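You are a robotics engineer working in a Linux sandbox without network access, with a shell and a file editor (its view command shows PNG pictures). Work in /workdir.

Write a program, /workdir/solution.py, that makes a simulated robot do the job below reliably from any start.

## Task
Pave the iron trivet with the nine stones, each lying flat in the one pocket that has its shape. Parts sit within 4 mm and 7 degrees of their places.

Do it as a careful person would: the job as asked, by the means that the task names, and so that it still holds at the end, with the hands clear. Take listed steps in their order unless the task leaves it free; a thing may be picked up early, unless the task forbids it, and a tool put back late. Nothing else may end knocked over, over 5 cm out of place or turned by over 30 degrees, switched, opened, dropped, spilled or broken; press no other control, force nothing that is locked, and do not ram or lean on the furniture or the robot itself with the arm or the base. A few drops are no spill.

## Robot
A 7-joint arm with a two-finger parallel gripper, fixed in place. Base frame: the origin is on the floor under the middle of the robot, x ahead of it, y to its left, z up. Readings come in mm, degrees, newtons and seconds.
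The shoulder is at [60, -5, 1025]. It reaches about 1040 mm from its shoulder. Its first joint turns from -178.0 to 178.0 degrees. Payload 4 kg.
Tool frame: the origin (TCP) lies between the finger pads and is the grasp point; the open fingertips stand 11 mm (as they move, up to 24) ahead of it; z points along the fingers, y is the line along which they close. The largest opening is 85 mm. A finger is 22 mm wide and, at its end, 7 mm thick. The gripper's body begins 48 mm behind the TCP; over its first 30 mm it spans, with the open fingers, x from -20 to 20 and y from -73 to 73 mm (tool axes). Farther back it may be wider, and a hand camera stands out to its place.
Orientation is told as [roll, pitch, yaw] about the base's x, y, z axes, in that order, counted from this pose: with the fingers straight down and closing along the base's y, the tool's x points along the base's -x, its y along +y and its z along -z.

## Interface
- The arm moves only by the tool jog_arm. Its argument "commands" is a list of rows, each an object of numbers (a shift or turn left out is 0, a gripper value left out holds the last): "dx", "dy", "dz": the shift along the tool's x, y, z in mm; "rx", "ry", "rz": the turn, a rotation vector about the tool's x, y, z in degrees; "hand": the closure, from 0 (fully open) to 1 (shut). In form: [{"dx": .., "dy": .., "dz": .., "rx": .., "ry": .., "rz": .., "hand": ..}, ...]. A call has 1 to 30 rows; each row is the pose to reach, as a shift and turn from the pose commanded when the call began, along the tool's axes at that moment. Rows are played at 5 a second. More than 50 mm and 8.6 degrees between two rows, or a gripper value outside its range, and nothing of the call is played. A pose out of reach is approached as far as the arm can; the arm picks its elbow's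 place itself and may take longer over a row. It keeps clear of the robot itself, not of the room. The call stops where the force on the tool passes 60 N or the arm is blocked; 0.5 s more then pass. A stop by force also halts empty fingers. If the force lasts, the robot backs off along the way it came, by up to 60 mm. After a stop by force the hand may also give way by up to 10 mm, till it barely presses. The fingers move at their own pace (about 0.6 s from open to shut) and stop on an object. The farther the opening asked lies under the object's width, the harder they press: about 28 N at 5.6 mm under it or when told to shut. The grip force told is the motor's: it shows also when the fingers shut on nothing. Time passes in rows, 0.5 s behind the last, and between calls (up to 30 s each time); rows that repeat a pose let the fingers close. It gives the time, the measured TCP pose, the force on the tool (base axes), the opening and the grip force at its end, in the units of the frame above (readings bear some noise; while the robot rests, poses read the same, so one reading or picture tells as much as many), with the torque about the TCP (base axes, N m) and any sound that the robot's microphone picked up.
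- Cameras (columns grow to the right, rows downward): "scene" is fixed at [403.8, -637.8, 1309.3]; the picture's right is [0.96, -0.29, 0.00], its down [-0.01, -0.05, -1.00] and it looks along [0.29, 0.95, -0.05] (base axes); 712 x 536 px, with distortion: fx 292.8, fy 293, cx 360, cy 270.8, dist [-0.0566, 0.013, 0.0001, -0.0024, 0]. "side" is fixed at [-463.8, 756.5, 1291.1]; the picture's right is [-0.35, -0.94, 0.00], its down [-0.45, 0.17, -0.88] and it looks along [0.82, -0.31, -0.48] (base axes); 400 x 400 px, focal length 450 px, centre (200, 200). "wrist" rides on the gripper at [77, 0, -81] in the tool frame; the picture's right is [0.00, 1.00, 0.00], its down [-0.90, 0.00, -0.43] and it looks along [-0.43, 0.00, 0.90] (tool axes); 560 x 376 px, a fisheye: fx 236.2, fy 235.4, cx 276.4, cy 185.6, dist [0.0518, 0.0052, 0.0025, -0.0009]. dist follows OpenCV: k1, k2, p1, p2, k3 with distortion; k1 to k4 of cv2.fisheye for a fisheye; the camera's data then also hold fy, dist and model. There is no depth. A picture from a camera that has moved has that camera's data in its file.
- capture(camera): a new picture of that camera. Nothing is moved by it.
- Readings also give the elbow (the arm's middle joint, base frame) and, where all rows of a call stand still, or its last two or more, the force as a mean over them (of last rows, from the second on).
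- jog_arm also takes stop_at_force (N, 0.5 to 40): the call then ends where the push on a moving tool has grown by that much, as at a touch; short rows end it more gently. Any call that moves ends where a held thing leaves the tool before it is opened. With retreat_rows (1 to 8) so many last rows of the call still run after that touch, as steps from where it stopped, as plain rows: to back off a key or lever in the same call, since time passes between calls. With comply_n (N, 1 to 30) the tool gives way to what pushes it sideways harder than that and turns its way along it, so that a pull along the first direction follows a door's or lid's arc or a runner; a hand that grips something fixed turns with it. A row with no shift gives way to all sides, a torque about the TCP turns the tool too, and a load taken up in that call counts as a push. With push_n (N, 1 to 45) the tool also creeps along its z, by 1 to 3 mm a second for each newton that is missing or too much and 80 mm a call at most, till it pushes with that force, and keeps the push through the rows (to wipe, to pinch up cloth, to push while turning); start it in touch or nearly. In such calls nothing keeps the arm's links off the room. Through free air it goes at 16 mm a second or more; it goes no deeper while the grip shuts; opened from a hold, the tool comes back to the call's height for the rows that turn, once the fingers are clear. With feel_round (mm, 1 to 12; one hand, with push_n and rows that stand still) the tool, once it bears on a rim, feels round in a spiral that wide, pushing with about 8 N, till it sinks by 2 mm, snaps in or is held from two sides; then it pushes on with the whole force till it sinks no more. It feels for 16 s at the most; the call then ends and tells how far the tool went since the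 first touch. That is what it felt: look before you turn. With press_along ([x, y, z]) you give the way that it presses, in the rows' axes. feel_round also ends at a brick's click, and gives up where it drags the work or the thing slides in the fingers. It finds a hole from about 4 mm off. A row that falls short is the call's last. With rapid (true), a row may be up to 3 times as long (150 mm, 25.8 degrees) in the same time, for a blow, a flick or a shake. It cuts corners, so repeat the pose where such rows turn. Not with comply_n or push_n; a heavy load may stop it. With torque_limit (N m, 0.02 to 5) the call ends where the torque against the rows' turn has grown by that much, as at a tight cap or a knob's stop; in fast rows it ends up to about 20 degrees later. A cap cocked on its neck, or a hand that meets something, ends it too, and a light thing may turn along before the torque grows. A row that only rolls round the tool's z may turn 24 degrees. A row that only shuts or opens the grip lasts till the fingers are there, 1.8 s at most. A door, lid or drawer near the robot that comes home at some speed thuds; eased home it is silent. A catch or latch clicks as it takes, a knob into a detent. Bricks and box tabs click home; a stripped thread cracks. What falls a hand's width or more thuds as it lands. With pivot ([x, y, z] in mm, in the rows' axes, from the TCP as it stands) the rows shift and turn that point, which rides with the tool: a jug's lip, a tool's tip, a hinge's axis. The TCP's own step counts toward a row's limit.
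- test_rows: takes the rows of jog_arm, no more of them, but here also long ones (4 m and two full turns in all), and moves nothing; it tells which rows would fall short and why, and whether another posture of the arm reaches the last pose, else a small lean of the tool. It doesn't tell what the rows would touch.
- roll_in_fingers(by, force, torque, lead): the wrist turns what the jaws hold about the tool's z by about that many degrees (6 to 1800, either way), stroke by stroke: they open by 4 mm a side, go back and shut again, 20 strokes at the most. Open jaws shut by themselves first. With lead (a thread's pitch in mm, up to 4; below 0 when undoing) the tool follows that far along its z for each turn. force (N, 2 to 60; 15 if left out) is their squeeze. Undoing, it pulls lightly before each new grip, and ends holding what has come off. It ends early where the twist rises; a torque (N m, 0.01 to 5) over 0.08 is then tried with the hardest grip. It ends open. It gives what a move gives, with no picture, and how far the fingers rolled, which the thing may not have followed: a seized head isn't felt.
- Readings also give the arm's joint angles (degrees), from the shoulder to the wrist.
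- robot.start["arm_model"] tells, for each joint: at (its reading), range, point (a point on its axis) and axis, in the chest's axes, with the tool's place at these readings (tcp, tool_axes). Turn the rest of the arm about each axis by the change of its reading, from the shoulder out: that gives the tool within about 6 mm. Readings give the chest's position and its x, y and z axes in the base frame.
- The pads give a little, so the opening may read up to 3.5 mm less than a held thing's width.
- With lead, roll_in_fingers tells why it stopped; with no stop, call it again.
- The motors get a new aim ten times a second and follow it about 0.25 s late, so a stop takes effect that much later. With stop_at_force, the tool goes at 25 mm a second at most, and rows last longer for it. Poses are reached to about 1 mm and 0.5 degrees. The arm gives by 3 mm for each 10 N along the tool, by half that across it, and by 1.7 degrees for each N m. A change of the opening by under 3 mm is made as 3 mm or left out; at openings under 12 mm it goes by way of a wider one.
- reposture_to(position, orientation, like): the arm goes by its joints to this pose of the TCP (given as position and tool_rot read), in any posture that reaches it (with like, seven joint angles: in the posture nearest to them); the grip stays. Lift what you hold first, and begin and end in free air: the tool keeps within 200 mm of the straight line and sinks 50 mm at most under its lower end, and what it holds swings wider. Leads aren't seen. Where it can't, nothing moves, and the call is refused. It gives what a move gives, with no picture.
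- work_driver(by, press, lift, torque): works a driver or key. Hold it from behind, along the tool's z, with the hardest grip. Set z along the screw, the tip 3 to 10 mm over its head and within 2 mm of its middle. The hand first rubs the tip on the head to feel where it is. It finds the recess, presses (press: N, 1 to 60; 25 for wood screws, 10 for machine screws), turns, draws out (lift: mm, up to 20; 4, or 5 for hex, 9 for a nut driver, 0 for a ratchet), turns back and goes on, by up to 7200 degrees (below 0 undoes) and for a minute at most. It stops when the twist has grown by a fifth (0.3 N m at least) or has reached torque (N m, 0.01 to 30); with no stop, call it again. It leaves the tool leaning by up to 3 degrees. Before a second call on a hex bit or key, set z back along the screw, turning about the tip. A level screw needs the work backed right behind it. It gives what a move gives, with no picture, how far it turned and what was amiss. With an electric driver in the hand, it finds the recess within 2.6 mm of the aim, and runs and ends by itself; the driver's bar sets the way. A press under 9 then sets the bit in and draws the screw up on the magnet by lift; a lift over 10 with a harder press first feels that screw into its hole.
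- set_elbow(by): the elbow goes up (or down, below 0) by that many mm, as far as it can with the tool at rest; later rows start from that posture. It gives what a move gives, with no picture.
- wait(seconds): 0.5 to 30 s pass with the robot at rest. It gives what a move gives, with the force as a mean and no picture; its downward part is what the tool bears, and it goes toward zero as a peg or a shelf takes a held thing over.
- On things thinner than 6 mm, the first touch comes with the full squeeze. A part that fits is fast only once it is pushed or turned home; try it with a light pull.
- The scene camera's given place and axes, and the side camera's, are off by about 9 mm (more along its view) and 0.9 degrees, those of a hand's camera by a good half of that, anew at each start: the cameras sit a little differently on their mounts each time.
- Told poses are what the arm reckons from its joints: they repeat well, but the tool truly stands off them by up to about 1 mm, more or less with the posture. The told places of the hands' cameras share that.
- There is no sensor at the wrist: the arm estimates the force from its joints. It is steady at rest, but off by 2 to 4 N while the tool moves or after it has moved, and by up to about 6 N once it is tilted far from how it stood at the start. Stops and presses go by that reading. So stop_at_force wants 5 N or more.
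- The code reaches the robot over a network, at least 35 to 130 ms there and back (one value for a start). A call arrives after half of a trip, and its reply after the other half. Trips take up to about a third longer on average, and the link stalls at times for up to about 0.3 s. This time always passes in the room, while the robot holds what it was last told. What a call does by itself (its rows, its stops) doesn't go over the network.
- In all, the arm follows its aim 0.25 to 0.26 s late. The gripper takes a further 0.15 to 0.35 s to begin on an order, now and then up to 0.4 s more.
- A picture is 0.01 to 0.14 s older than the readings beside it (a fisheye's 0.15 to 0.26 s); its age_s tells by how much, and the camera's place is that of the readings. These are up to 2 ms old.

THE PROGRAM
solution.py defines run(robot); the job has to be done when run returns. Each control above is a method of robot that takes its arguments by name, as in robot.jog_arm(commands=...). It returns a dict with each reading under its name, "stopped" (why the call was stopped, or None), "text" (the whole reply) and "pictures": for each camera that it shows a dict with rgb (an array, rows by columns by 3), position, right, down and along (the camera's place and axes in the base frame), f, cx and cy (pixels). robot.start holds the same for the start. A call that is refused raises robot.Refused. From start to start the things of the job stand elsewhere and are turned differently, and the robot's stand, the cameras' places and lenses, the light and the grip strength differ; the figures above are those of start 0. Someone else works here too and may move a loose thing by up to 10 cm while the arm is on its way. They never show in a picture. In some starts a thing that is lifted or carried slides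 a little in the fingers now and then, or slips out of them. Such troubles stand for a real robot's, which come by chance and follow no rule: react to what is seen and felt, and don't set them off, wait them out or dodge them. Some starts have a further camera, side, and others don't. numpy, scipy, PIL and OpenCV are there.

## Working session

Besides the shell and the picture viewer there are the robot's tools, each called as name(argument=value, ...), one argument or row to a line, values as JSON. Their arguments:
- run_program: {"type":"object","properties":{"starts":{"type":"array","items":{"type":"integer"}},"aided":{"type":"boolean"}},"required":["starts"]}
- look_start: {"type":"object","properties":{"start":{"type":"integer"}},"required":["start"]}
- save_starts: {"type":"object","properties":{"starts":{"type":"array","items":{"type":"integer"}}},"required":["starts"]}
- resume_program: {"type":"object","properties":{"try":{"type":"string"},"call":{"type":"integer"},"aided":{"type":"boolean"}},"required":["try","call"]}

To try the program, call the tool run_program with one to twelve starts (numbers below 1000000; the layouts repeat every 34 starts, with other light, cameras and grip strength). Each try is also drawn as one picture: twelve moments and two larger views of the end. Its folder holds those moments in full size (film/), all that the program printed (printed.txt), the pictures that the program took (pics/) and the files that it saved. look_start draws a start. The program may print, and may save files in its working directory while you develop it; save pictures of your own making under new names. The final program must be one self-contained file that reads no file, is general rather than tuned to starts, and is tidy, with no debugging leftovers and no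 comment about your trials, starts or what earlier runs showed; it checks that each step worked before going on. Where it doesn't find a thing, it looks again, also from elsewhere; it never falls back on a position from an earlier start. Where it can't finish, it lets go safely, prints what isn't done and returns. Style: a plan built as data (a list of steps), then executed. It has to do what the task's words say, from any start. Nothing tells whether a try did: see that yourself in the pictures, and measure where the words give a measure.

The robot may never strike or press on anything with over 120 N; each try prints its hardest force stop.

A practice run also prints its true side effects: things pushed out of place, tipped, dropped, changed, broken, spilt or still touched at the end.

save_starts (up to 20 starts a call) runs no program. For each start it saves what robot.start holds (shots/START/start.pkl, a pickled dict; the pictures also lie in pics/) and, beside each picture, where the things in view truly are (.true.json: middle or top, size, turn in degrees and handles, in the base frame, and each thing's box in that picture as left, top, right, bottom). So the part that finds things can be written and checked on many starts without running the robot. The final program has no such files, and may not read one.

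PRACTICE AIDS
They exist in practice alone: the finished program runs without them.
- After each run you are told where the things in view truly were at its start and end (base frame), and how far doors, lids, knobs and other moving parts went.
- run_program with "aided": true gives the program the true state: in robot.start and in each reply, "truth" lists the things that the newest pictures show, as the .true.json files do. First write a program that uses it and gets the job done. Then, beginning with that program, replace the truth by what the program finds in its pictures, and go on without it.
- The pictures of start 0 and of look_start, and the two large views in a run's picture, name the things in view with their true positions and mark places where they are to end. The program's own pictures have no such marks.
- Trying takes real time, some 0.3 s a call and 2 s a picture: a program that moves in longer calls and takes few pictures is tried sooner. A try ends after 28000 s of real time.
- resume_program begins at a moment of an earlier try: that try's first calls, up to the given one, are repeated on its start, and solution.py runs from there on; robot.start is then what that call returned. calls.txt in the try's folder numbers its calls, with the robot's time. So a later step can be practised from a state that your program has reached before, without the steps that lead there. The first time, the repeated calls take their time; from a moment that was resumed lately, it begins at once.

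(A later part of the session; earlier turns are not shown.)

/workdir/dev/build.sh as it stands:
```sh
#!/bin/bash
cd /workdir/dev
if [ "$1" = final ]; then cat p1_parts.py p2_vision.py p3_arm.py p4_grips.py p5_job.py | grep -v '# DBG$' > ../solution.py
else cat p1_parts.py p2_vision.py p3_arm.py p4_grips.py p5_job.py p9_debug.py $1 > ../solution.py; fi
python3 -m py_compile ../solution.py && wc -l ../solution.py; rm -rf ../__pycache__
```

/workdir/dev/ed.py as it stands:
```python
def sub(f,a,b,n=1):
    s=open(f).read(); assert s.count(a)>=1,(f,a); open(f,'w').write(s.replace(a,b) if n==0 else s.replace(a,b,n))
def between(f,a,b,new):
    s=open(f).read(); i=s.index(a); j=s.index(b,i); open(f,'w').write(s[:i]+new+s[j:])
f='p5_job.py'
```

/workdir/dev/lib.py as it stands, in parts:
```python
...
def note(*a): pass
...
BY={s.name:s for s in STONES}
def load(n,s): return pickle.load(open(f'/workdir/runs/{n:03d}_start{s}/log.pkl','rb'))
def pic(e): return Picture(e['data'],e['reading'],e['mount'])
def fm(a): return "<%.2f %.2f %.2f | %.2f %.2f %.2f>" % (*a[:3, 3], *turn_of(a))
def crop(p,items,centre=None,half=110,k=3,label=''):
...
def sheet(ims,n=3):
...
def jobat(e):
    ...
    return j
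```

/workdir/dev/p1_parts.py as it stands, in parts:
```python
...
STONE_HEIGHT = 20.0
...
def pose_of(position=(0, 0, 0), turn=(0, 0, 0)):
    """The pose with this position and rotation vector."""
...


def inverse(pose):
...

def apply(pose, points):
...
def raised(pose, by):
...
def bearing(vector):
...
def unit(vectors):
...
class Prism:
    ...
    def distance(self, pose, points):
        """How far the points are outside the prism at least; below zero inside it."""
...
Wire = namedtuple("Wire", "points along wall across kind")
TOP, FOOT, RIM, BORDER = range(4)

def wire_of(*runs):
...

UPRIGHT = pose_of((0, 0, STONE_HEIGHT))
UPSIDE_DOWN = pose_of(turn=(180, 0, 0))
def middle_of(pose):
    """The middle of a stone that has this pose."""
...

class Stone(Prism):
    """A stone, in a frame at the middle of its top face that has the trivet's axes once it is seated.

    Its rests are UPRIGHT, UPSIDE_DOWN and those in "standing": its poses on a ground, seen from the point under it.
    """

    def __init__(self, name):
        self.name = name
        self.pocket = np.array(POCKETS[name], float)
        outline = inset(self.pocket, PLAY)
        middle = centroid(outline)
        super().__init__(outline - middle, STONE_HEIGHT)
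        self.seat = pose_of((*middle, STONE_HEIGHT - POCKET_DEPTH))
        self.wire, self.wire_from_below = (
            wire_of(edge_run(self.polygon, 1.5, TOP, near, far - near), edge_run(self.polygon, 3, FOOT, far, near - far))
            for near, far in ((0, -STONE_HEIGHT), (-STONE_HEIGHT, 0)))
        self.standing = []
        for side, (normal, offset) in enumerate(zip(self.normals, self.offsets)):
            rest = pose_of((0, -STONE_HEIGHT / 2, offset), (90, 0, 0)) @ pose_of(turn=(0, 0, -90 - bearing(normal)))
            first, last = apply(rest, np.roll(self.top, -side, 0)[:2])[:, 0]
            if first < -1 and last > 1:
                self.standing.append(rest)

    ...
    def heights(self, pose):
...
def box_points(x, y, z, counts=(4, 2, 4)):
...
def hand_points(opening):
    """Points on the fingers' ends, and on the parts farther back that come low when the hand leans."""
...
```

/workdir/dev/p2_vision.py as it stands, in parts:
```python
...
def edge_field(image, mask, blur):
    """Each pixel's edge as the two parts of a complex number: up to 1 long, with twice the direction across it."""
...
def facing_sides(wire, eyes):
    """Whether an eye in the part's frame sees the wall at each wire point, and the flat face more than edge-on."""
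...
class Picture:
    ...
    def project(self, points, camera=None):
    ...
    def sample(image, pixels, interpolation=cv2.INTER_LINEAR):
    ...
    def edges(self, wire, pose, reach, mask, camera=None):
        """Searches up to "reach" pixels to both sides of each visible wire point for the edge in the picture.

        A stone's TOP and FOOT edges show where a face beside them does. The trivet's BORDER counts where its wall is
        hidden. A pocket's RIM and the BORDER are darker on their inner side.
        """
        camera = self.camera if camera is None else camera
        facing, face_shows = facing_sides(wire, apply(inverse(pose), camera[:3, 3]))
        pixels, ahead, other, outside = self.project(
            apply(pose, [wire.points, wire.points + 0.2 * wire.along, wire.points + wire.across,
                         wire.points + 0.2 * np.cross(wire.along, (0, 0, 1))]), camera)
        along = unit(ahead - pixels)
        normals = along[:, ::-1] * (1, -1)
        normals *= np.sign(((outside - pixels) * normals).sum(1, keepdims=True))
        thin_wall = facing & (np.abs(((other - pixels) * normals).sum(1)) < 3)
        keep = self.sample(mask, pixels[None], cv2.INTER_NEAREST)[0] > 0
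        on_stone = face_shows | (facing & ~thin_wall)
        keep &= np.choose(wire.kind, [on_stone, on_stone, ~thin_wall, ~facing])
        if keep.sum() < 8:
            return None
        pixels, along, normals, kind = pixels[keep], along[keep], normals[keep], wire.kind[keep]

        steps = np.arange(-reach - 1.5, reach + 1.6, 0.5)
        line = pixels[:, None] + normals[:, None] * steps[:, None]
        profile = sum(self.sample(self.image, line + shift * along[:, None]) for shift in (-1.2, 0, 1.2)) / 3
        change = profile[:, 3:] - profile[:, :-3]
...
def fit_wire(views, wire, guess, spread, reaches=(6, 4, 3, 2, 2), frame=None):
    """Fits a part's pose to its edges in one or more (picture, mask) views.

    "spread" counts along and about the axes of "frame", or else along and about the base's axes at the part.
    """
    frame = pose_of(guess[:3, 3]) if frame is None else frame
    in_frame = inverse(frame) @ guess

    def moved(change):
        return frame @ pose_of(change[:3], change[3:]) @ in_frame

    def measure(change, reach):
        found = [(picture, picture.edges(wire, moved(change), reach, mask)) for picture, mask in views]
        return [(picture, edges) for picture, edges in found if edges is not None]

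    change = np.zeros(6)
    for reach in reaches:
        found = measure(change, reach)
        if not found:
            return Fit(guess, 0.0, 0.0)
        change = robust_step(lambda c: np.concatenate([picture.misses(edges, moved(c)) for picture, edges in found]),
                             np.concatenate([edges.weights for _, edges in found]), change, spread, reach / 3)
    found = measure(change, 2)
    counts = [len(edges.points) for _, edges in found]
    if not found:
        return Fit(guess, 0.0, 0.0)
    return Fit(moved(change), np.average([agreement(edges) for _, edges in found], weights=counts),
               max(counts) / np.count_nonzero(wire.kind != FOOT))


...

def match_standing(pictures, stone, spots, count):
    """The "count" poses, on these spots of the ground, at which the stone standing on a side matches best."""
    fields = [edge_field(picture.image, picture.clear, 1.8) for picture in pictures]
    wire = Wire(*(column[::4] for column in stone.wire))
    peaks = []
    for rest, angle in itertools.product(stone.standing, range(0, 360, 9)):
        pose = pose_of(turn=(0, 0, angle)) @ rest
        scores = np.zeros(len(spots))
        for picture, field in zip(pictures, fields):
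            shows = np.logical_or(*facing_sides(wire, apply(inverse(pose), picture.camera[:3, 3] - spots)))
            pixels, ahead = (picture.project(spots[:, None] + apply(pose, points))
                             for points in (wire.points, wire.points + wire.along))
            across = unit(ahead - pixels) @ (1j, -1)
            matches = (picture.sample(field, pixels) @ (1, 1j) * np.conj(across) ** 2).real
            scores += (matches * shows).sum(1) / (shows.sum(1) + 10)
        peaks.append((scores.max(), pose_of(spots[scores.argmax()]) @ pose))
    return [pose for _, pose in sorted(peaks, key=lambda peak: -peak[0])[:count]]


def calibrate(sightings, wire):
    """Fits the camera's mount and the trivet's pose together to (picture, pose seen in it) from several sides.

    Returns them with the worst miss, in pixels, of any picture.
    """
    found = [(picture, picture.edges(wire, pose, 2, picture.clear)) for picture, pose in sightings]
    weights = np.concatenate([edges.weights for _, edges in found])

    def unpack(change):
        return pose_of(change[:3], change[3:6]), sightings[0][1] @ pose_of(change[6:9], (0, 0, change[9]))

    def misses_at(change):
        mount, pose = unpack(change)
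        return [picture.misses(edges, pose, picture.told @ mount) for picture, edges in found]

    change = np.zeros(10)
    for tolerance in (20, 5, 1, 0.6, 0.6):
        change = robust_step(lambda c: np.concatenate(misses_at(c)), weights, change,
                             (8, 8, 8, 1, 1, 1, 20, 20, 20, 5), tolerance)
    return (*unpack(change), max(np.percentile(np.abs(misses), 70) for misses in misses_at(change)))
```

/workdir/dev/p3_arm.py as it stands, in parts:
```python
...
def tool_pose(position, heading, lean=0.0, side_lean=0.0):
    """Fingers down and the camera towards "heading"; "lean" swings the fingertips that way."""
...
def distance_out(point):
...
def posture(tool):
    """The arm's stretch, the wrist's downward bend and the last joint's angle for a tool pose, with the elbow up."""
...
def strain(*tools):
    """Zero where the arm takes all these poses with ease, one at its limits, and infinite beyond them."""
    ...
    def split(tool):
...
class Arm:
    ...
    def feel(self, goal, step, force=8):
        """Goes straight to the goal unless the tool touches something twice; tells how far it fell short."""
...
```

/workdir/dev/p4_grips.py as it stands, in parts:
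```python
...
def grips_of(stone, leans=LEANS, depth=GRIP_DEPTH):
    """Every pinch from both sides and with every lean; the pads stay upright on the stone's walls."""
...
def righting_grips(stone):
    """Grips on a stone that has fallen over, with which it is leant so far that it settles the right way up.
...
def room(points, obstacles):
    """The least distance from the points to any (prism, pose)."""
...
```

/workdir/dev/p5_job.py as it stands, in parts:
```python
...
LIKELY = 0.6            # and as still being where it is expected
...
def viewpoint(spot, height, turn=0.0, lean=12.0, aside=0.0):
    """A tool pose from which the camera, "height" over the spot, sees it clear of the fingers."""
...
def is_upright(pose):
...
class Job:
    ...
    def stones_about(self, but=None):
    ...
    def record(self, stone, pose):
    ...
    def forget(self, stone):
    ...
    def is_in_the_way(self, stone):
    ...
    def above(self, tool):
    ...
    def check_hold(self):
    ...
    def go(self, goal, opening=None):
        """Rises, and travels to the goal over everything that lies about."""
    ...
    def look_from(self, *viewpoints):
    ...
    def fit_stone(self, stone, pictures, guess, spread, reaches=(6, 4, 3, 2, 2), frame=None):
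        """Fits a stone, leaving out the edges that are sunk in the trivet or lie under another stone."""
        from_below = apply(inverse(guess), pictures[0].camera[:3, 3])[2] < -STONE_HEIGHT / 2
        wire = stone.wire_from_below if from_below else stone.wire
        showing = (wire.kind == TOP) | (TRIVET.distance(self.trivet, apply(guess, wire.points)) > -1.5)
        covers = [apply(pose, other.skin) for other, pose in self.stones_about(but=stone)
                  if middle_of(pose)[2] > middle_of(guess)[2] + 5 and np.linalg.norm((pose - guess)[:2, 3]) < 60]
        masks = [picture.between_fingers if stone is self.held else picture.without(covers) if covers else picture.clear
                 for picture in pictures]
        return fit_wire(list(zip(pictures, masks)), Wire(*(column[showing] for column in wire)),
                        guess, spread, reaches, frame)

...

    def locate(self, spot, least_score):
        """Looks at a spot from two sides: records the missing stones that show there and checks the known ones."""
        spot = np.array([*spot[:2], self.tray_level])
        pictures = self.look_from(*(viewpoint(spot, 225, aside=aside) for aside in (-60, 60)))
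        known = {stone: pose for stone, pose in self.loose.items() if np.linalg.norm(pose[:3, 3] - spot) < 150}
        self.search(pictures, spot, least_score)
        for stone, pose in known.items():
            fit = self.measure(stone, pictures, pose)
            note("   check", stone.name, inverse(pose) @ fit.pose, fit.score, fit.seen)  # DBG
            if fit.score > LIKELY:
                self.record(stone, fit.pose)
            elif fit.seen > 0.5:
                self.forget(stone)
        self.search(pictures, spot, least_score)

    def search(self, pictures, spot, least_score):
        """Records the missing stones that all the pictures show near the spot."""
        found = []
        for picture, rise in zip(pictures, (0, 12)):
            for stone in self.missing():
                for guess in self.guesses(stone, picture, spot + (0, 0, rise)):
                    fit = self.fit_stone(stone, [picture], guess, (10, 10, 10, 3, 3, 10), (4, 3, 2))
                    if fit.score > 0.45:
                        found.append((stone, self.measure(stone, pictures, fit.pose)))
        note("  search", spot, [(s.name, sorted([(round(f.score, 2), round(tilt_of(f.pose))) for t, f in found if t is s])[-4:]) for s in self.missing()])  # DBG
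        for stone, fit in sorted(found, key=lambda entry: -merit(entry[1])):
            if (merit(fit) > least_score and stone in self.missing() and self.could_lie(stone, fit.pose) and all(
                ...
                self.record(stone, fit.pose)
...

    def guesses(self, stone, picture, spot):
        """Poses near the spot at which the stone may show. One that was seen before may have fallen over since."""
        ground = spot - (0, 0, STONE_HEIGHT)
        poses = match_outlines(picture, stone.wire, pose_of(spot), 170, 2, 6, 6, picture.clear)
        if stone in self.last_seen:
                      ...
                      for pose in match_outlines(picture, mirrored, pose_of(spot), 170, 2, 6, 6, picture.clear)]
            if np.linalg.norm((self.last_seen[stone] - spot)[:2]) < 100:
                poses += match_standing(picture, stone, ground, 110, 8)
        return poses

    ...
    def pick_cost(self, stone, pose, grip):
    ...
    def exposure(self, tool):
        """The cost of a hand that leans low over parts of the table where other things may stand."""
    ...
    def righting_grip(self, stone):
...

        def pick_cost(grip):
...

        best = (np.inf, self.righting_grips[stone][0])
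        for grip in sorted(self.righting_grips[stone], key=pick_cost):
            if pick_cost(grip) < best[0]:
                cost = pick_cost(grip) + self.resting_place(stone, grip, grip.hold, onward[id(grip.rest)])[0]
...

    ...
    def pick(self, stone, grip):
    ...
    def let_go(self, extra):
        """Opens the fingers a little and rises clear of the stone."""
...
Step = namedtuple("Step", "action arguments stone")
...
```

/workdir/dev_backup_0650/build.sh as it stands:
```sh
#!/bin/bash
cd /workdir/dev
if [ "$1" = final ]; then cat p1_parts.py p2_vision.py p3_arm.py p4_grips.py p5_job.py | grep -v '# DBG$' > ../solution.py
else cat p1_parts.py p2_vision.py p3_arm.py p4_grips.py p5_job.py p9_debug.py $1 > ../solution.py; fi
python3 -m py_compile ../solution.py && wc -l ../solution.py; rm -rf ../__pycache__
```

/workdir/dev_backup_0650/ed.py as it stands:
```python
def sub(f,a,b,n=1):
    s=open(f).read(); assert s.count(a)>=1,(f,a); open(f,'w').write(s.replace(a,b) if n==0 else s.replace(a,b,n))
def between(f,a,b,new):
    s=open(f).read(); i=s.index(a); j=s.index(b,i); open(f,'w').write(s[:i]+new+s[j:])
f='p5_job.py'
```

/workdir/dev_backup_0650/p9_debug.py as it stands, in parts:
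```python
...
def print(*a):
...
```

```bash
cd /workdir/dev && cat > /tmp/e5.py <<'E'
exec(open('/workdir/dev/ed.py').read())
f='p2_vision.py'
between(f,'def match_standing','def calibrate','''def match_standing(picture, stone, ground, half, count):
    """The "count" poses in a square of the ground at which the stone, standing on a side, matches the picture best."""
    field = edge_field(picture.image, picture.clear, 1.8)
    spots = ground + box_points((-half, half), (-half, half), (0, 0), (half * 2 // 5, half * 2 // 5, 1))
    wire = Wire(*(column[::5] for column in stone.wire))
    peaks = []
    for rest, angle in itertools.product(stone.standing, range(0, 360, 9)):
        pose = pose_of(turn=(0, 0, angle)) @ rest
        shows = np.logical_or(*facing_sides(wire, apply(inverse(pose), picture.camera[:3, 3] - spots)))
        pixels, ahead = (picture.project(spots[:, None] + apply(pose, points))
                         for points in (wire.points, wire.points + wire.along))
        across = unit(ahead - pixels) @ (1j, -1)
        matches = (picture.sample(field, pixels) @ (1, 1j) * np.conj(across) ** 2).real
        scores = (matches * shows).sum(1) / (shows.sum(1) + 10)
        peaks.append((scores.max(), pose_of(spots[scores.argmax()]) @ pose))
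    return [pose for _, pose in sorted(peaks, key=lambda peak: -peak[0])[:count]]


''')
f='p5_job.py'
between(f,'''    def locate(self''','''    def search(self''','''    def was_near(self, stone, spot):
        return stone in self.last_seen and np.linalg.norm((self.last_seen[stone] - spot)[:2]) < 100

    def locate(self, spot, least_score):
        """Looks at a spot from several sides: records the missing stones that show there and checks the known ones."""
        spot, missing = np.array([*spot[:2], self.tray_level]), self.missing()
        views = [viewpoint(spot, 225, aside=aside) for aside in (-60, 60)]
        if any(self.was_near(stone, spot) for stone in missing):
            views.append(viewpoint(spot, 225, lean=32 if distance_out(spot) > 600 else -8))
        pictures = self.look_from(*views)
        known = {stone: pose for stone, pose in self.loose.items() if np.linalg.norm(pose[:3, 3] - spot) < 150}
        self.search(pictures, spot, least_score)
        for stone, pose in known.items():
            fit = self.measure(stone, pictures, pose)
            note("   check", stone.name, inverse(pose) @ fit.pose, fit.score, fit.seen)  # DBG
            if fit.score > LIKELY:
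                self.record(stone, fit.pose)
            elif fit.seen > 0.5:
                self.forget(stone)
        if self.missing() != missing:
            self.search(pictures, spot, least_score)

''')
sub(f,"zip(pictures, (0, 12)):","zip(pictures, (0, 12, 5)):")
sub(f,'''            if np.linalg.norm((self.last_seen[stone] - spot)[:2]) < 100:
                poses += match_standing(picture, stone, ground, 110, 8)
''','''        if self.was_near(stone, spot):
            poses += match_standing(picture, stone, spot - (0, 0, STONE_HEIGHT + 2), 110, 8)
''')
sub(f,'''        ground = spot - (0, 0, STONE_HEIGHT)
''','')
sub(f,'''        for grip in sorted(self.righting_grips[stone], key=pick_cost):
''','''        for grip in sorted(self.righting_grips[stone], key=pick_cost)[:12]:
''')
E
python3 /tmp/e5.py
cat > x_flip.py <<'E'

import random
_plan = make_plan
_flips = [0, set()]
def _flip(job, stone, grip):
    job.pick(stone, grip)
    heading = bearing(job.arm.aim[:3, 0])
    back = random.choice([30, 32, 34, 48, 50, 50])
    where = random.random()
    pos = job.taken_from[:3, 3] + (job.trivet[:3, 3] - job.taken_from[:3, 3]) * (0 if where < 0.55 else random.random())
    for k in range(50):
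        tool = tool_pose(pos, heading + (random.uniform(-180, 180) if k or 1 else 0), -back)
        under = apply(tool @ job.in_hand, stone.skin)
        tool = raised(tool, job.table + 40 - under[:, 2].min())
        if strain(tool, raised(tool, -40)) < 0.5 and job.exposure(raised(tool, -30)) < 1 and room(apply(raised(tool, -30), hand_points(80)), job.stones_about()) > 3:
            break
    job.go(job.above(tool))
    job.arm.feel(raised(tool, -42), 3)
    note("  ! test flip", back, job.arm.pose @ job.in_hand)
    job.check_hold()
    job.let_go(14)
def make_plan(job):
    plan = _plan(job)
    if _flips[0] == 0 and job.calibrated: random.seed(int(job.trivet[0, 3] * 1000))
    if plan and plan[0].action == job.pick and _flips[0] < 6 and all(is_upright(p) for p in job.loose.values()) and random.random() < 0.9:
        cands = [(job.pick_cost(s, job.loose[s], g) + 3 * job.exposure(job.loose[s] @ g.hold) + random.random() * 4, s, g) for s in job.loose if s not in _flips[1] for g in grips_of(s, [58], 14.5)]
        cost, stone, grip = min(cands, key=lambda c: c[0], default=(np.inf, 0, 0))
        if cost < 15:
            _flips[0] += 1; _flips[1].add(stone)
            def flip(s, g): _flip(job, s, g)
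            return [Step(flip, (stone, grip), stone)]
    if plan and plan[0].action == job.pick and _flips[0] < 6: return plan[:4]
    return plan
E
./build.sh x_flip.py
```

```text
1619 ../solution.py
```

run_program(
  starts=[11,15],
  aided=true,
)

```text
start 11: the program ran to its end; ended at 1005 s after 467 calls; force stops 0; side effects: none; picture: runs/011_start11/film.png
truly, at the start (base frame, mm): iron trivet middle [426.0, 406.0, 769.0], turned -44.0 degrees; beige stone middle [305.0, 624.0, 775.0], turned -4.0 degrees; grey stone middle [222.0, 560.0, 775.0], turned 94.0 degrees; brown stone middle [204.0, 657.0, 775.0], turned 102.0 degrees; brown stone middle [110.0, 699.0, 775.0], turned -7.0 degrees; beige stone middle [184.0, 766.0, 775.0], turned -6.0 degrees; grey stone middle [619.0, 148.0, 775.0], turned -75.0 degrees; grey stone middle [532.0, 235.0, 775.0], turned -179.0 degrees; brown stone middle [606.0, 301.0, 775.0], turned 56.0 degrees; beige stone middle [692.0, 219.0, 775.0], turned 116.0 degrees
truly, at the end (base frame, mm): iron trivet middle [426.0, 406.0, 769.0], turned -44.0 degrees; beige stone middle [344.0, 416.0, 779.0], turned -44.0 degrees; grey stone middle [372.0, 365.0, 779.0], turned -45.0 degrees; brown stone middle [427.0, 325.0, 779.0], turned -43.0 degrees; brown stone middle [393.0, 450.0, 779.0], turned -44.0 degrees; beige stone middle [412.0, 406.0, 779.0], turned -44.0 degrees; grey stone middle [467.0, 368.0, 779.0], turned -44.0 degrees; grey stone middle [420.0, 490.0, 779.0], turned -45.0 degrees; brown stone middle [462.0, 455.0, 779.0], turned -44.0 degrees; beige stone middle [510.0, 414.0, 779.0], turned -44.0 degrees; beech stone tray middle [614.0, 227.0, 766.0], turned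 -45.0 degrees; lighter safety catch middle [624.0, 590.0, 789.0], slid to 0.0 (shut 0.0, open 14.0); walnut stone tray middle [207.0, 661.0, 766.0], turned -51.0 degrees; sunset slide middle [725.0, 378.0, 761.0], turned -38.0 degrees; long candle lighter middle [652.0, 649.0, 772.0], turned -25.0 degrees; lighter button middle [642.0, 628.0, 789.0], slid to -0.0 (shut 0.0, open 3.0)
truly, parts that move: lighter safety catch slides from 0 (shut) to 14 (open) mm: 0 at the start, 0 to 0 on the way, 0 at the end; lighter button slides from 0 (shut) to 3 (open) mm: -0 at the start, -0 to -0 on the way, -0 at the end; test key slides from 0 (shut) to 3 (open) mm: -0 at the start, -0 to -0 on the way, -0 at the end
grey trapezium: the stone lies otherwise than it seemed to
grey trapezium: the stone lies otherwise than it seemed to
brown corner: the stone slipped out of the fingers
All nine stones lie in their pockets.

start 15: the program ran to its end; ended at 964 s after 435 calls; force stops 0; side effects: none; picture: runs/011_start15/film.png
truly, at the start (base frame, mm): iron trivet middle [365.0, 377.0, 769.0], turned -40.0 degrees; beige stone middle [266.0, 533.0, 775.0], turned 0.0 degrees; grey stone middle [188.0, 463.0, 775.0], turned 98.0 degrees; brown stone middle [163.0, 559.0, 775.0], turned 106.0 degrees; brown stone middle [66.0, 594.0, 775.0], turned -3.0 degrees; beige stone middle [135.0, 666.0, 775.0], turned -2.0 degrees; grey stone middle [616.0, 52.0, 775.0], turned -72.0 degrees; grey stone middle [525.0, 134.0, 775.0], turned -176.0 degrees; brown stone middle [596.0, 204.0, 775.0], turned 58.0 degrees; beige stone middle [686.0, 126.0, 775.0], turned 119.0 degrees; walnut stone tray middle [165.0, 563.0, 766.0], turned -47.0 degrees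; yellow duster middle [290.0, 728.0, 763.0], its own corners [[382.0, 744.0, 761.0], [377.0, 748.0, 763.0], [376.0, 745.0, 764.0], [377.0, 740.0, 766.0]], 27% lying open
truly, at the end (base frame, mm): iron trivet middle [365.0, 377.0, 769.0], turned -40.0 degrees; beige stone middle [282.0, 380.0, 779.0], turned -40.0 degrees; grey stone middle [314.0, 332.0, 779.0], turned -39.0 degrees; brown stone middle [372.0, 296.0, 779.0], turned -39.0 degrees; brown stone middle [328.0, 418.0, 779.0], turned -40.0 degrees; beige stone middle [350.0, 376.0, 779.0], turned -40.0 degrees; grey stone middle [409.0, 342.0, 779.0], turned -40.0 degrees; grey stone middle [352.0, 459.0, 779.0], turned -40.0 degrees; brown stone middle [396.0, 428.0, 779.0], turned -39.0 degrees; beige stone middle [447.0, 391.0, 779.0], turned -40.0 degrees; walnut stone tray middle [165.0, 563.0, 766.0], turned -47.0 degrees; lighter safety catch middle [554.0, 520.0, 789.0], slid to 0.0 (shut 0.0, open 14.0); long candle lighter middle [581.0, 578.0, 772.0], turned -25.0 degrees; sunset slide middle [654.0, 308.0, 761.0], turned -38.0 degrees; lighter button middle [571.0, 558.0, 789.0], slid to -0.0 (shut 0.0, open 3.0); beech stone tray middle [607.0, 130.0, 766.0], turned -42.0 degrees
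truly, parts that move: test key slides from 0 (shut) to 3 (open) mm: -0 at the start, -0 to -0 on the way, -0 at the end; lighter safety catch slides from 0 (shut) to 14 (open) mm: 0 at the start, 0 to 0 on the way, 0 at the end; lighter button slides from 0 (shut) to 3 (open) mm: -0 at the start, -0 to -0 on the way, -0 at the end; viewer switch turns from 0 (shut) to 44 (open) degrees: -0 at the start, -0 to -0 on the way, -0 at the end
grey corner: the fingers met something on the way down
All nine stones lie in their pockets.
```

```bash
cd /workdir/dev && cat > flips.py <<'E'
import sys,glob,re,numpy as np,pickle
from scipy.spatial.transform import Rotation as R
for run in sorted(glob.glob(f'/workdir/runs/{int(sys.argv[1]):03d}_*')):
    L=open(run+'/notes.txt').read().split('\n'); print('=====',run.split('/')[-1]); line='';pic=0;odd=False
    for l in L:
        nums=[float(x) for x in re.findall(r'-?\d+\.\d+',l)]
        if '[pic' in l: pic=int(re.findall(r'\d+',l)[0])
        if 'test flip' in l or 'test drop' in l: print(line); line='TEST'
        if l.startswith('   found') and line:
            t=np.degrees(np.arccos(np.clip(R.from_rotvec(nums[3:6],degrees=True).as_matrix()[2,2],-1,1)))
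            line+=f' | p{pic} {" ".join(l.split()[1:3])} t{t:.0f} s{nums[-1]}'; odd=t>55
        if l.startswith('pick') and odd: line+=f' >pick w{nums[-3]:.0f} c{nums[-2]:.0f}'
        if l.startswith('  before pick') and odd: line+=f' d{np.linalg.norm(nums[:3]):.1f}/{np.linalg.norm(nums[3:6]):.0f} s{nums[6]}'
        if l.startswith('  in hand') and odd: line+=f' h{np.linalg.norm(nums[:3]):.1f}/{np.linalg.norm(nums[3:6]):.0f} s{nums[6]}'
        if l.startswith('  resting'): line+=' rest'+l.split()[2]; odd=False
        if l.startswith('**'): line+=' ['+l[3:]+']'
    print(line)
E
python3 flips.py 11
```

```text
===== 011_start11

TEST | p16 grey trapezium t90 s0.8 >pick w20 c0 d11.5/0 s0.94 [grey trapezium: the stone lies otherwise than it seemed to] >pick w20 c0 d10.4/0 s0.81 [grey trapezium: the stone lies otherwise than it seemed to] >pick w20 c0 d6.4/0 s0.68 h13.2/4 s0.81 rest0.09 | p25 grey trapezium t0 s0.81
TEST | p41 beige corner t90 s0.77 >pick w20 c0 d2.6/1 s0.81 h2.3/1 s0.84 rest0.00 | p46 beige corner t0 s0.94
TEST | p51 brown wedge t90 s0.91 >pick w20 c0 d1.4/0 s0.95 h3.9/1 s0.78 rest0.19 | p56 brown wedge t0 s0.73
TEST | p67 brown corner t90 s0.8 >pick w20 c0 d1.5/0 s0.93 h0.6/1 s0.77 rest0.37 | p72 brown corner t0 s0.89
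TEST | p77 grey block t0 s0.77
TEST | p82 beige long t90 s0.89 >pick w20 c0 d0.4/0 s0.98 h0.4/1 s0.87 rest0.48 | p87 beige long t0 s0.84 [brown corner: the stone slipped out of the fingers] | p134 brown corner t0 s0.87 [All nine stones lie in their pockets.]
===== 011_start15

TEST | p16 grey trapezium t85 s0.94 >pick w20 c0 d0.7/0 s0.98 h1.2/2 s0.8 rest0.09 | p21 grey trapezium t0 s0.92
TEST | p26 beige corner t90 s0.77 >pick w20 c0 d3.6/1 s0.83 h1.6/1 s0.79 rest0.00 | p31 beige corner t0 s0.88
TEST | p36 beige long t90 s0.96 >pick w20 c0 d0.8/0 s0.95 h0.6/0 s0.83 rest0.48 | p41 beige long t0 s0.9 [grey corner: the fingers met something on the way down] | p46 grey corner t0 s0.85
TEST | p61 brown corner t89 s0.69 >pick w20 c0 d2.7/5 s0.76 h1.0/2 s0.74 rest0.37 | p66 brown corner t180 s0.91 >pick w53 c0 d0.8/1 s0.86 h2.8/1 s0.86 h1.0/0 s0.92 h0.3/0 s0.93 h0.6/0 s0.91 >pick w51 c0 d0.7/0 s0.93 h1.5/2 s0.88 h0.6/2 s0.84 h0.6/0 s0.88 h0.7/3 s0.87 >pick w45 c0 d0.8/0 s0.89 h1.6/1 s0.82 h0.3/1 s0.91 h0.4/0 s0.89 h0.7/1 s0.92 >pick w38 c0 d0.8/0 s0.95 h1.5/0 s0.82 h0.4/1 s0.9 h0.6/0 s0.89 h0.7/0 s0.91 >pick w42 c0 d0.6/1 s0.81 h0.4/1 s0.8 h1.0/1 s0.89 h0.5/0 s0.89 h0.5/1 s0.9 >pick w51 c0 d0.8/0 s0.94 h0.9/1 s0.88 h0.2/0 s0.88 h0.3/0 s0.92 h0.9/0 s0.94 >pick w58 c1 d0.8/0 s0.89 h1.8/1 s0.88 h0.2/0 s0.92 h0.4/0 s0.93 h0.2/0 s0.95 >pick w63 c0 d0.8/0 s0.94 h0.8/1 s0.86 h0.7/1 s0.9 h0.1/0 s0.9 h0.3/0 s0.95 >pick w61 c4 d1.3/0 s0.91 h1.7/1 s0.85 rest0.37 | p119 brown corner t90 s0.81 >pick w20 c0 d0.3/0 s0.85 h5.3/1 s0.8 rest0.37 | p124 brown corner t0 s0.88 [All nine stones lie in their pockets.]
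```

```bash
cd /workdir/dev && grep -n "met something" -B14 ../runs/011_start15/notes.txt | cut -c1-260; grep -n "pic 14\]" -A42 ../runs/011_start11/notes.txt | grep -v "righting\|check" | cut -c1-220; cat > /tmp/t6.py <<'E'
exec(open('/workdir/dev/lib.py').read())
ims=[]
for st,ii,name,k in ((11,(14,15,16,17),'grey trapezium',17),(15,(59,60,61,62),'brown corner',62),(11,(39,40,41,42),'beige corner',42)):
    L=load(11,st); P=L[k]['loose'][name]
    print(middle_of(P),[ (t['centre'],t['yaw'],t['tilt'],t['foot_top_z']) for t in L[k]['truth'] if 'stone' in t['name'] and t.get('tilt',0)>20], BY[name].heights(P).min(),BY[name].heights(P).max())
    ims+=[crop(pic(L[i]),[(BY[name],P,(0,255,0))],half=60,label=str(i)) for i in ii]
sheet(ims,4)
E
python3 /tmp/t6.py
```

```text
152-  [pic 40]
153-  [pic 41]
154-  search [577.88, 153.91, 783.09] [[beige long [[0.63 98] [0.89 0] [0.89 0] [0.90 0]]]]
155-   found beige long <589.61 139.81 783.09 | -0.00 -0.00 145.02> False 0.90
156-   check grey corner <-0.03 -0.24 -0.00 | -0.00 -0.00 0.22> 0.82 1.18
157-   check beige corner <-0.12 0.09 0.00 | -0.00 -0.00 -0.17> 0.84 1.14
158-   check grey block <-0.14 0.26 0.00 | -0.00 0.00 -0.20> 0.85 1.26
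159-   check brown shield <0.15 -0.31 0.00 | 0.00 0.00 0.05> 0.81 1.17
160-  search [577.88, 153.91, 783.09] []
161-flip grey corner 369.70 [12.00 42.20 -8.80 65.50 5.50 80.50 -3.60] [47.68 5.10 58.00]
162-  [pic 42]
163-  before pick <0.47 0.08 -0.00 | 0.00 -0.00 0.18> 0.88 1.00 55.68
164-  !stop stopped in row 7: the force on the tool changed by as much as was asked; the commanded pose now lies on the row's line, as far along as the tool got <6.82 -0.40 -4.53 | -0.24 0.00 -0.23> [-1.40 -1.30 0.90] [-48.50 81.00 -63.60 93.60 11.50 45.60 97.
165-  !stop stopped in row 3: the force on the tool changed by as much as was asked; the commanded pose now lies on the row's line, as far along as the tool got <6.68 0.07 -4.95 | -0.03 0.10 0.14> [-2.70 -0.50 1.20] [-48.40 81.10 -63.60 93.20 11.30 46.10 97.60
166:** grey corner: the fingers met something on the way down
49:  [pic 14]
50-  [pic 15]
51-  [pic 16]
52-  search [280.91, 514.78, 783.75] [[grey trapezium [[0.66 0] [0.79 90] [0.79 90] [0.80 90]]]]
53-   found grey trapezium <280.15 515.60 777.91 | -84.80 -39.59 47.60> False 0.80
55-  search [280.91, 514.78, 783.75] []
57-pick grey trapezium 101.00 [70.50 44.70 8.70 59.90 -5.90 83.50 4.00] [20.00 0.00 90.00]
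58-  [pic 17]
59-  before pick <-11.08 -3.13 -0.02 | 0.01 0.10 -0.00> 0.94 0.55 38.00
60-** grey trapezium: the stone lies otherwise than it seemed to
61-find_trivet  113.80 [71.20 45.90 9.90 79.40 -8.50 55.50 -3.90]
62-  [pic 18]
63-  spot trivet <426.33 406.02 776.43 | -0.00 -0.00 -43.95> 0.95 0.59
65-pick grey trapezium 118.10 [57.50 23.80 13.80 100.80 -9.00 44.60 8.30] [20.00 0.00 90.00]
66-  [pic 19]
67-  before pick <-10.36 1.01 -0.12 | 0.02 0.21 0.00> 0.81 0.55 38.00
68-** grey trapezium: the stone lies otherwise than it seemed to
69-find_trivet  121.50 [71.10 44.30 9.40 82.00 -8.30 54.30 -3.80]
70-  [pic 20]
71-  spot trivet <426.09 405.91 776.30 | -0.00 -0.00 -43.96> 0.94 0.59
73-pick grey trapezium 125.80 [57.80 23.70 13.60 100.80 -8.00 44.60 7.10] [20.00 0.00 90.00]
74-  [pic 21]
75-  before pick <-6.39 0.62 0.30 | -0.01 -0.14 0.00> 0.68 0.55 38.00
76-  grip 20.00 20.00 32.50 <-0.06 0.12 0.07 | 0.00 0.20 -0.17>
77-  [pic 22]
78-  in hand <12.36 0.30 4.63 | 0.00 3.95 0.04> 0.81 0.55 20.00
79-set_down grey trapezium 136.70 [72.30 40.80 10.20 84.60 -8.00 55.30 -4.40]
80-  resting place 0.09 <212.58 589.72 790.65 | -49.01 -14.94 42.05>
81-  !stop stopped in row 9: the force on the tool changed by as much as was asked; the commanded pose now lies on the row's line, as far along as the tool got <-0.38 -4.59 -4.80 | 0.44 0.37 -0.54> [-2.50 -0.90 -3.40] [4
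82-  !stop stopped in row 5: the force on the tool changed by as much as was asked; the commanded pose now lies on the row's line, as far along as the tool got <-0.12 -4.04 -4.23 | 0.64 0.46 -0.75> [-0.90 -0.10 -3.80] [4
83-  let go 33.20 0.40
84-find_stones  153.10 [42.30 48.00 -14.80 92.10 -44.40 44.40 23.30]
85-  [pic 23]
86-  [pic 24]
87-  [pic 25]
88-  search [212.39, 590.39, 783.75] [[grey trapezium [[0.70 180] [0.81 0] [0.81 0] [0.81 0]]]]
89-   found grey trapezium <235.62 585.22 783.75 | -0.00 0.00 38.78> False 0.81
[288.4  509.95 777.91] [([288.0, 510.0, 776.0], 55.0, 90, [755.0, 798.0])] 759.5624896892435 797.005056024939
[142.27 579.7  786.82] [([140.0, 574.0, 793.0], 64.0, 90, [765.0, 821.0])] 755.3382476900405 818.1276322013674
[681.9  253.44 791.3 ] [([682.0, 253.0, 792.0], -9.0, 90, [758.0, 825.0])] 763.7462567602244 822.1932055428792
```

View /tmp/v/a.jpg

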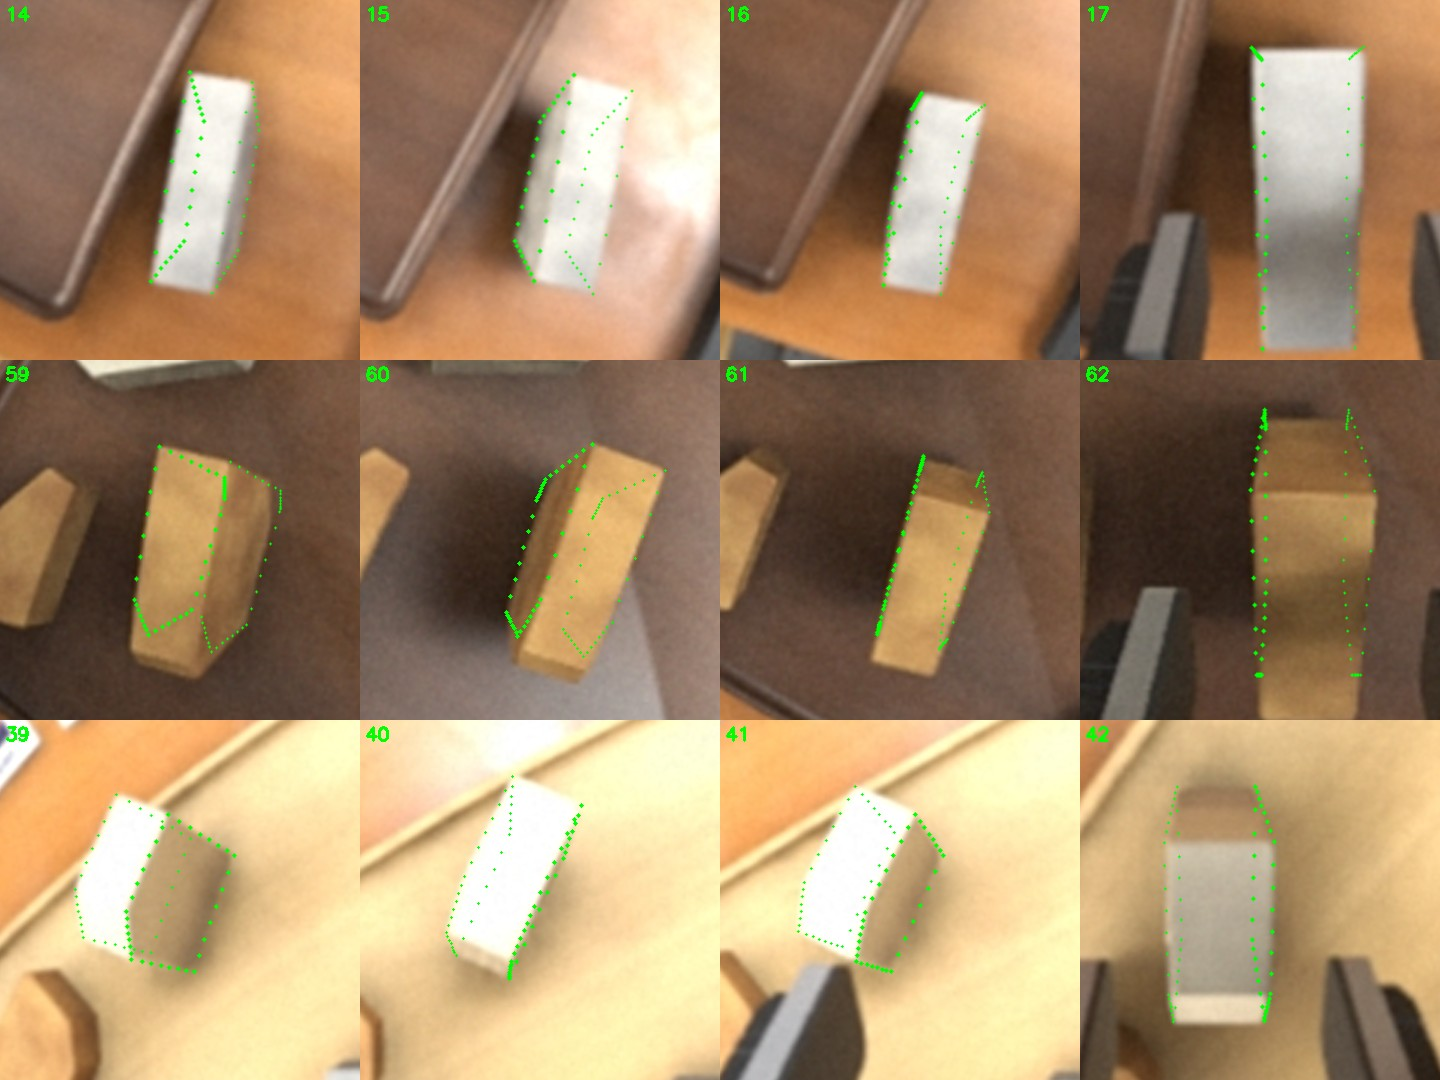

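```bash
cd /workdir/dev && cat > /tmp/e6.py <<'E'
exec(open('/workdir/dev/ed.py').read())
f='p1_parts.py'
sub(f,'TOP, FOOT, RIM, BORDER = range(4)','TOP, FOOT, CORNER, RIM, BORDER = range(5)')
sub(f,'''class Stone(Prism):''','''class Stone(Prism):''')
sub(f,'''UPRIGHT = pose_of(''','''def corner_run(prism, count=10):
    """The edges between a prism's walls. Here "across" leads straight in from the edge's other wall."""
    walls = np.column_stack([prism.normals, np.zeros(len(prism.normals))])
    points = np.linspace(prism.top - (0, 0, 1.5), prism.bottom + (0, 0, 1.5), count).reshape(-1, 3)
    return (points, np.tile((0, 0, 1), (len(points), 1)), np.tile(walls, (count, 1)),
            np.tile(-prism.height * np.roll(walls, 1, 0), (count, 1)), np.full(len(points), CORNER))


UPRIGHT = pose_of(''')
sub(f,'''        self.standing = []
''','''        self.corners = corner_run(self)
        self.standing = []
''')
f='p2_vision.py'
sub(f,'''        A stone's TOP and FOOT edges show where a face beside them does. The trivet's BORDER counts where its wall is
        hidden. A pocket's RIM and the BORDER are darker on their inner side.
''','''        A stone's TOP and FOOT edges show where a face beside them does, and a CORNER on its silhouette. The trivet's
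        BORDER counts where its wall is hidden. A pocket's RIM and the BORDER are darker on their inner side.
''')
sub(f,'''        pixels, ahead, other, outside = self.project(
            apply(pose, [wire.points, wire.points + 0.2 * wire.along, wire.points + wire.across,
                         wire.points + 0.2 * np.cross(wire.along, (0, 0, 1))]), camera)
''','''        outward = np.where(wire.kind[:, None] == RIM, -wire.wall, wire.wall)
        pixels, ahead, other, outside = self.project(
            apply(pose, [wire.points + shift for shift in (0, 0.2 * wire.along, wire.across, 0.2 * outward)]), camera)
''')
sub(f,"[on_stone, on_stone, ~thin_wall, ~facing]","[on_stone, on_stone, facing != face_shows, ~thin_wall, ~facing]")
sub(f,"np.count_nonzero(wire.kind != FOOT))","np.count_nonzero(np.isin(wire.kind, (TOP, RIM, BORDER))))")
sub(f,"    wire = Wire(*(column[::5] for column in stone.wire))\n","    wire = wire_of(*([column[::step] for column in run] for run, step in ((stone.wire, 5), (stone.corners, 1))))\n") if False else None
sub(f,"    wire = Wire(*(column[::5] for column in stone.wire))\n","    wire = wire_of([column[::5] for column in stone.wire], corner_run(stone, 3))\n")
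sub(f,'''        shows = np.logical_or(*facing_sides(wire, apply(inverse(pose), picture.camera[:3, 3] - spots)))
''','''        wall, face = facing_sides(wire, apply(inverse(pose), picture.camera[:3, 3] - spots))
        shows = np.where(wire.kind == CORNER, wall != face, wall | face)
''')
sub('p1_parts.py','        self.corners = corner_run(self)\n','')
sub('p1_parts.py','def corner_run(prism, count=10)','def corner_run(prism, count)')
f='p5_job.py'
sub(f,'''        showing = (wire.kind == TOP) |''','''        if abs(guess[2, 2]) < 0.55:
            wire = wire_of(wire, corner_run(stone, 12))
        showing = (wire.kind == TOP) |''')
E
python3 /tmp/e6.py
cat > /tmp/t6.py <<'E'
exec(open('/workdir/dev/lib.py').read())
def note(*a): print(*[fm(x) if isinstance(x,np.ndarray) and x.shape==(4,4) else x for x in a])
ims=[]
for st,ii,name,k in ((11,(14,15,16),'grey trapezium',17),(15,(59,60,61),'brown corner',62),(11,(39,40,41),'beige corner',42),(15,(24,25,26),'beige corner',27)):
    L=load(11,st); s=BY[name]; j=jobat(L[ii[0]]); j.last_seen[s]=L[k]['loose'][name][:3,3]
    j.search([pic(L[i]) for i in ii],np.array([*j.last_seen[s][:2],j.tray_level])+(15,-10,0),0.6); P=j.loose[s]
    f=j.measure(s,[pic(L[k])],P); print(fm(inverse(P)@f.pose),f.score,f.seen)
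    print(middle_of(P),[ (t['centre'],t['yaw'],t['tilt'],t['foot_top_z']) for t in L[k]['truth'] if 'stone' in t['name'] and t.get('tilt',0)>20], s.heights(P).min(),s.heights(P).max())
L=load(11,15); j=jobat(L[42]); s=BY['grey corner']; P=j.loose[s]
for g in grips_of(s,[58],14.5):
    if abs(g.width-47.68)<.05 and j.pick_cost(s,P,g)<np.inf:
        T=P@g.hold; pts=apply(T,hand_points(55.7)); print(j.pick_cost(s,P,g),posture(T),fm(T),[(o.name,o.distance(q,pts).min().round(1)) for o,q in j.stones_about(s) if o.distance(q,pts).min()<15], pts[:,2].min())
        print(L[42]['reading']['elbow'],L[42]['reading']['joint angles'])
E
python3 /tmp/t6.py; python3 view.py 11:15 41 42 43 44
```

```text
  search [295.15 505.6  783.75] [('grey trapezium', [(np.float64(0.82), 90), (np.float64(0.83), 90), (np.float64(0.83), 90), (np.float64(0.83), 90)])]
   found grey trapezium <280.08 515.50 777.85 | -84.81 -39.56 47.58> False 0.8339971274774167
<-0.12 -0.53 0.04 | 0.01 0.13 -0.00> 0.9496722593426656 0.75
[288.33 509.84 777.85] [([288.0, 510.0, 776.0], 55.0, 90, [755.0, 798.0])] 759.5038992419693 796.9465297308216
  search [148.25 574.02 783.09] [('brown corner', [(np.float64(0.62), 0), (np.float64(0.64), 89), (np.float64(0.83), 90), (np.float64(0.83), 90)])]
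   found brown corner <149.98 572.58 789.78 | 79.78 49.52 49.52> False 0.8277433907813214
<-0.62 -0.00 0.47 | -0.00 0.67 0.00> 0.8235610223077756 0.9083969465648855
[141.02 577.02 789.78] [([140.0, 574.0, 793.0], 64.0, 90, [765.0, 821.0])] 763.0875501980951 818.4252254027126
  search [695.42 233.54 783.75] [('beige corner', [(np.float64(0.63), 0), (np.float64(0.64), 0), (np.float64(0.64), 10), (np.float64(0.78), 90)])]
   found beige corner <680.58 243.55 791.30 | 67.29 -67.27 56.51> False 0.7782257442556076
<-0.12 0.78 0.06 | -0.64 -0.09 0.00> 0.7627778041037555 0.9769230769230769
[682.07 253.43 791.3 ] [([682.0, 253.0, 792.0], -9.0, 90, [758.0, 825.0])] 763.7466867035366 822.1939344811339
  search [703.2  112.8  783.09] [('beige corner', [(np.float64(0.61), 0), (np.float64(0.64), 170), (np.float64(0.65), 0), (np.float64(0.77), 90)])]
   found beige corner <688.59 122.93 790.64 | -51.67 -81.55 -63.24> False 0.7722735563577621
<0.04 -0.29 -0.57 | 0.66 0.10 -0.00> 0.8296451298398647 0.9153846153846154
[691.46 113.35 790.64] [([691.0, 113.0, 792.0], -163.0, 90, [758.0, 825.0])] 763.0848473167116 821.5316315311001
6.262707719048565 (np.float64(505.1325687346795), np.float64(52.60828365884164), np.float64(153.89254447102218)) <526.65 133.07 789.21 | -88.72 -94.47 -49.18> [('beige long', np.float64(1.6)), ('grey block', np.float64(9.7))] 769.4238417814873
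[323.8, -315.0, 1116.1] [-48.7, 78.3, -64.9, 94.0, 10.3, 46.8, 96.0]
5.586516168221777 (np.float64(615.6935846473071), np.float64(89.56132787301358), np.float64(-147.24668059826752)) <525.38 153.25 789.21 | 95.45 -89.64 52.91> [('beige long', np.float64(2.7)), ('brown shield', np.float64(3.1))] 769.4238218367088
[323.8, -315.0, 1116.1] [-48.7, 78.3, -64.9, 94.0, 10.3, 46.8, 96.0]
```

View /tmp/v/a.jpg

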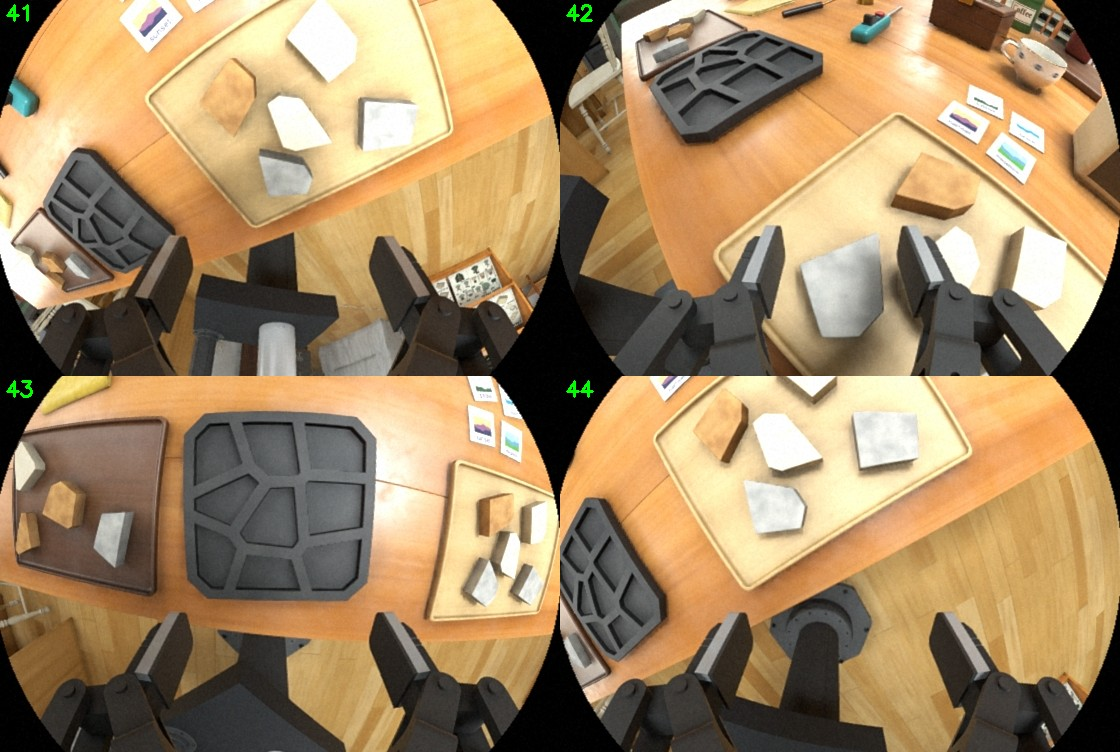

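```bash
cd /workdir/dev && python3 - <<'E'
exec(open('/workdir/dev/ed.py').read())
sub('x_flip.py','''    if plan and plan[0].action == job.pick and _flips[0] < 6 and all''','''    if plan and plan[0].action == job.pick and plan[0].arguments[1].width == STONE_HEIGHT and plan[0].stone not in _over:
        stone, grip = plan[0].arguments
        _over.add(stone)
        M = pose_of((0, 0, -20)) @ np.diag([1, 1, -1, 1])
        note("  ! test flip wrong way")
        job.setbacks[stone] = 0
        return [Step(job.pick, (stone, grip._replace(rest=UPSIDE_DOWN, tipped=M @ grip.tipped @ M)), stone), plan[1]]
    if plan and plan[0].action == job.pick and _flips[0] < 6 and all''')
sub('x_flip.py','_flips = [0, set()]','_flips = [0, set()]\n_over = set()')
sub('x_flip.py',"and all(is_upright(p) for p in job.loose.values()) and","and not any(job.is_in_the_way(s) for s in job.loose) and")
sub('x_flip.py',"if s not in _flips[1]","if s not in _flips[1] and is_upright(job.loose[s])")
sub('flips.py',"if l.startswith('pick') and odd:","if l.startswith('pick') and nums[-1]<60: odd=False\n        elif l.startswith('pick'): odd=True\n        if l.startswith('pick') and odd:")
E
./build.sh x_flip.py
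```

```text
1638 ../solution.py
```

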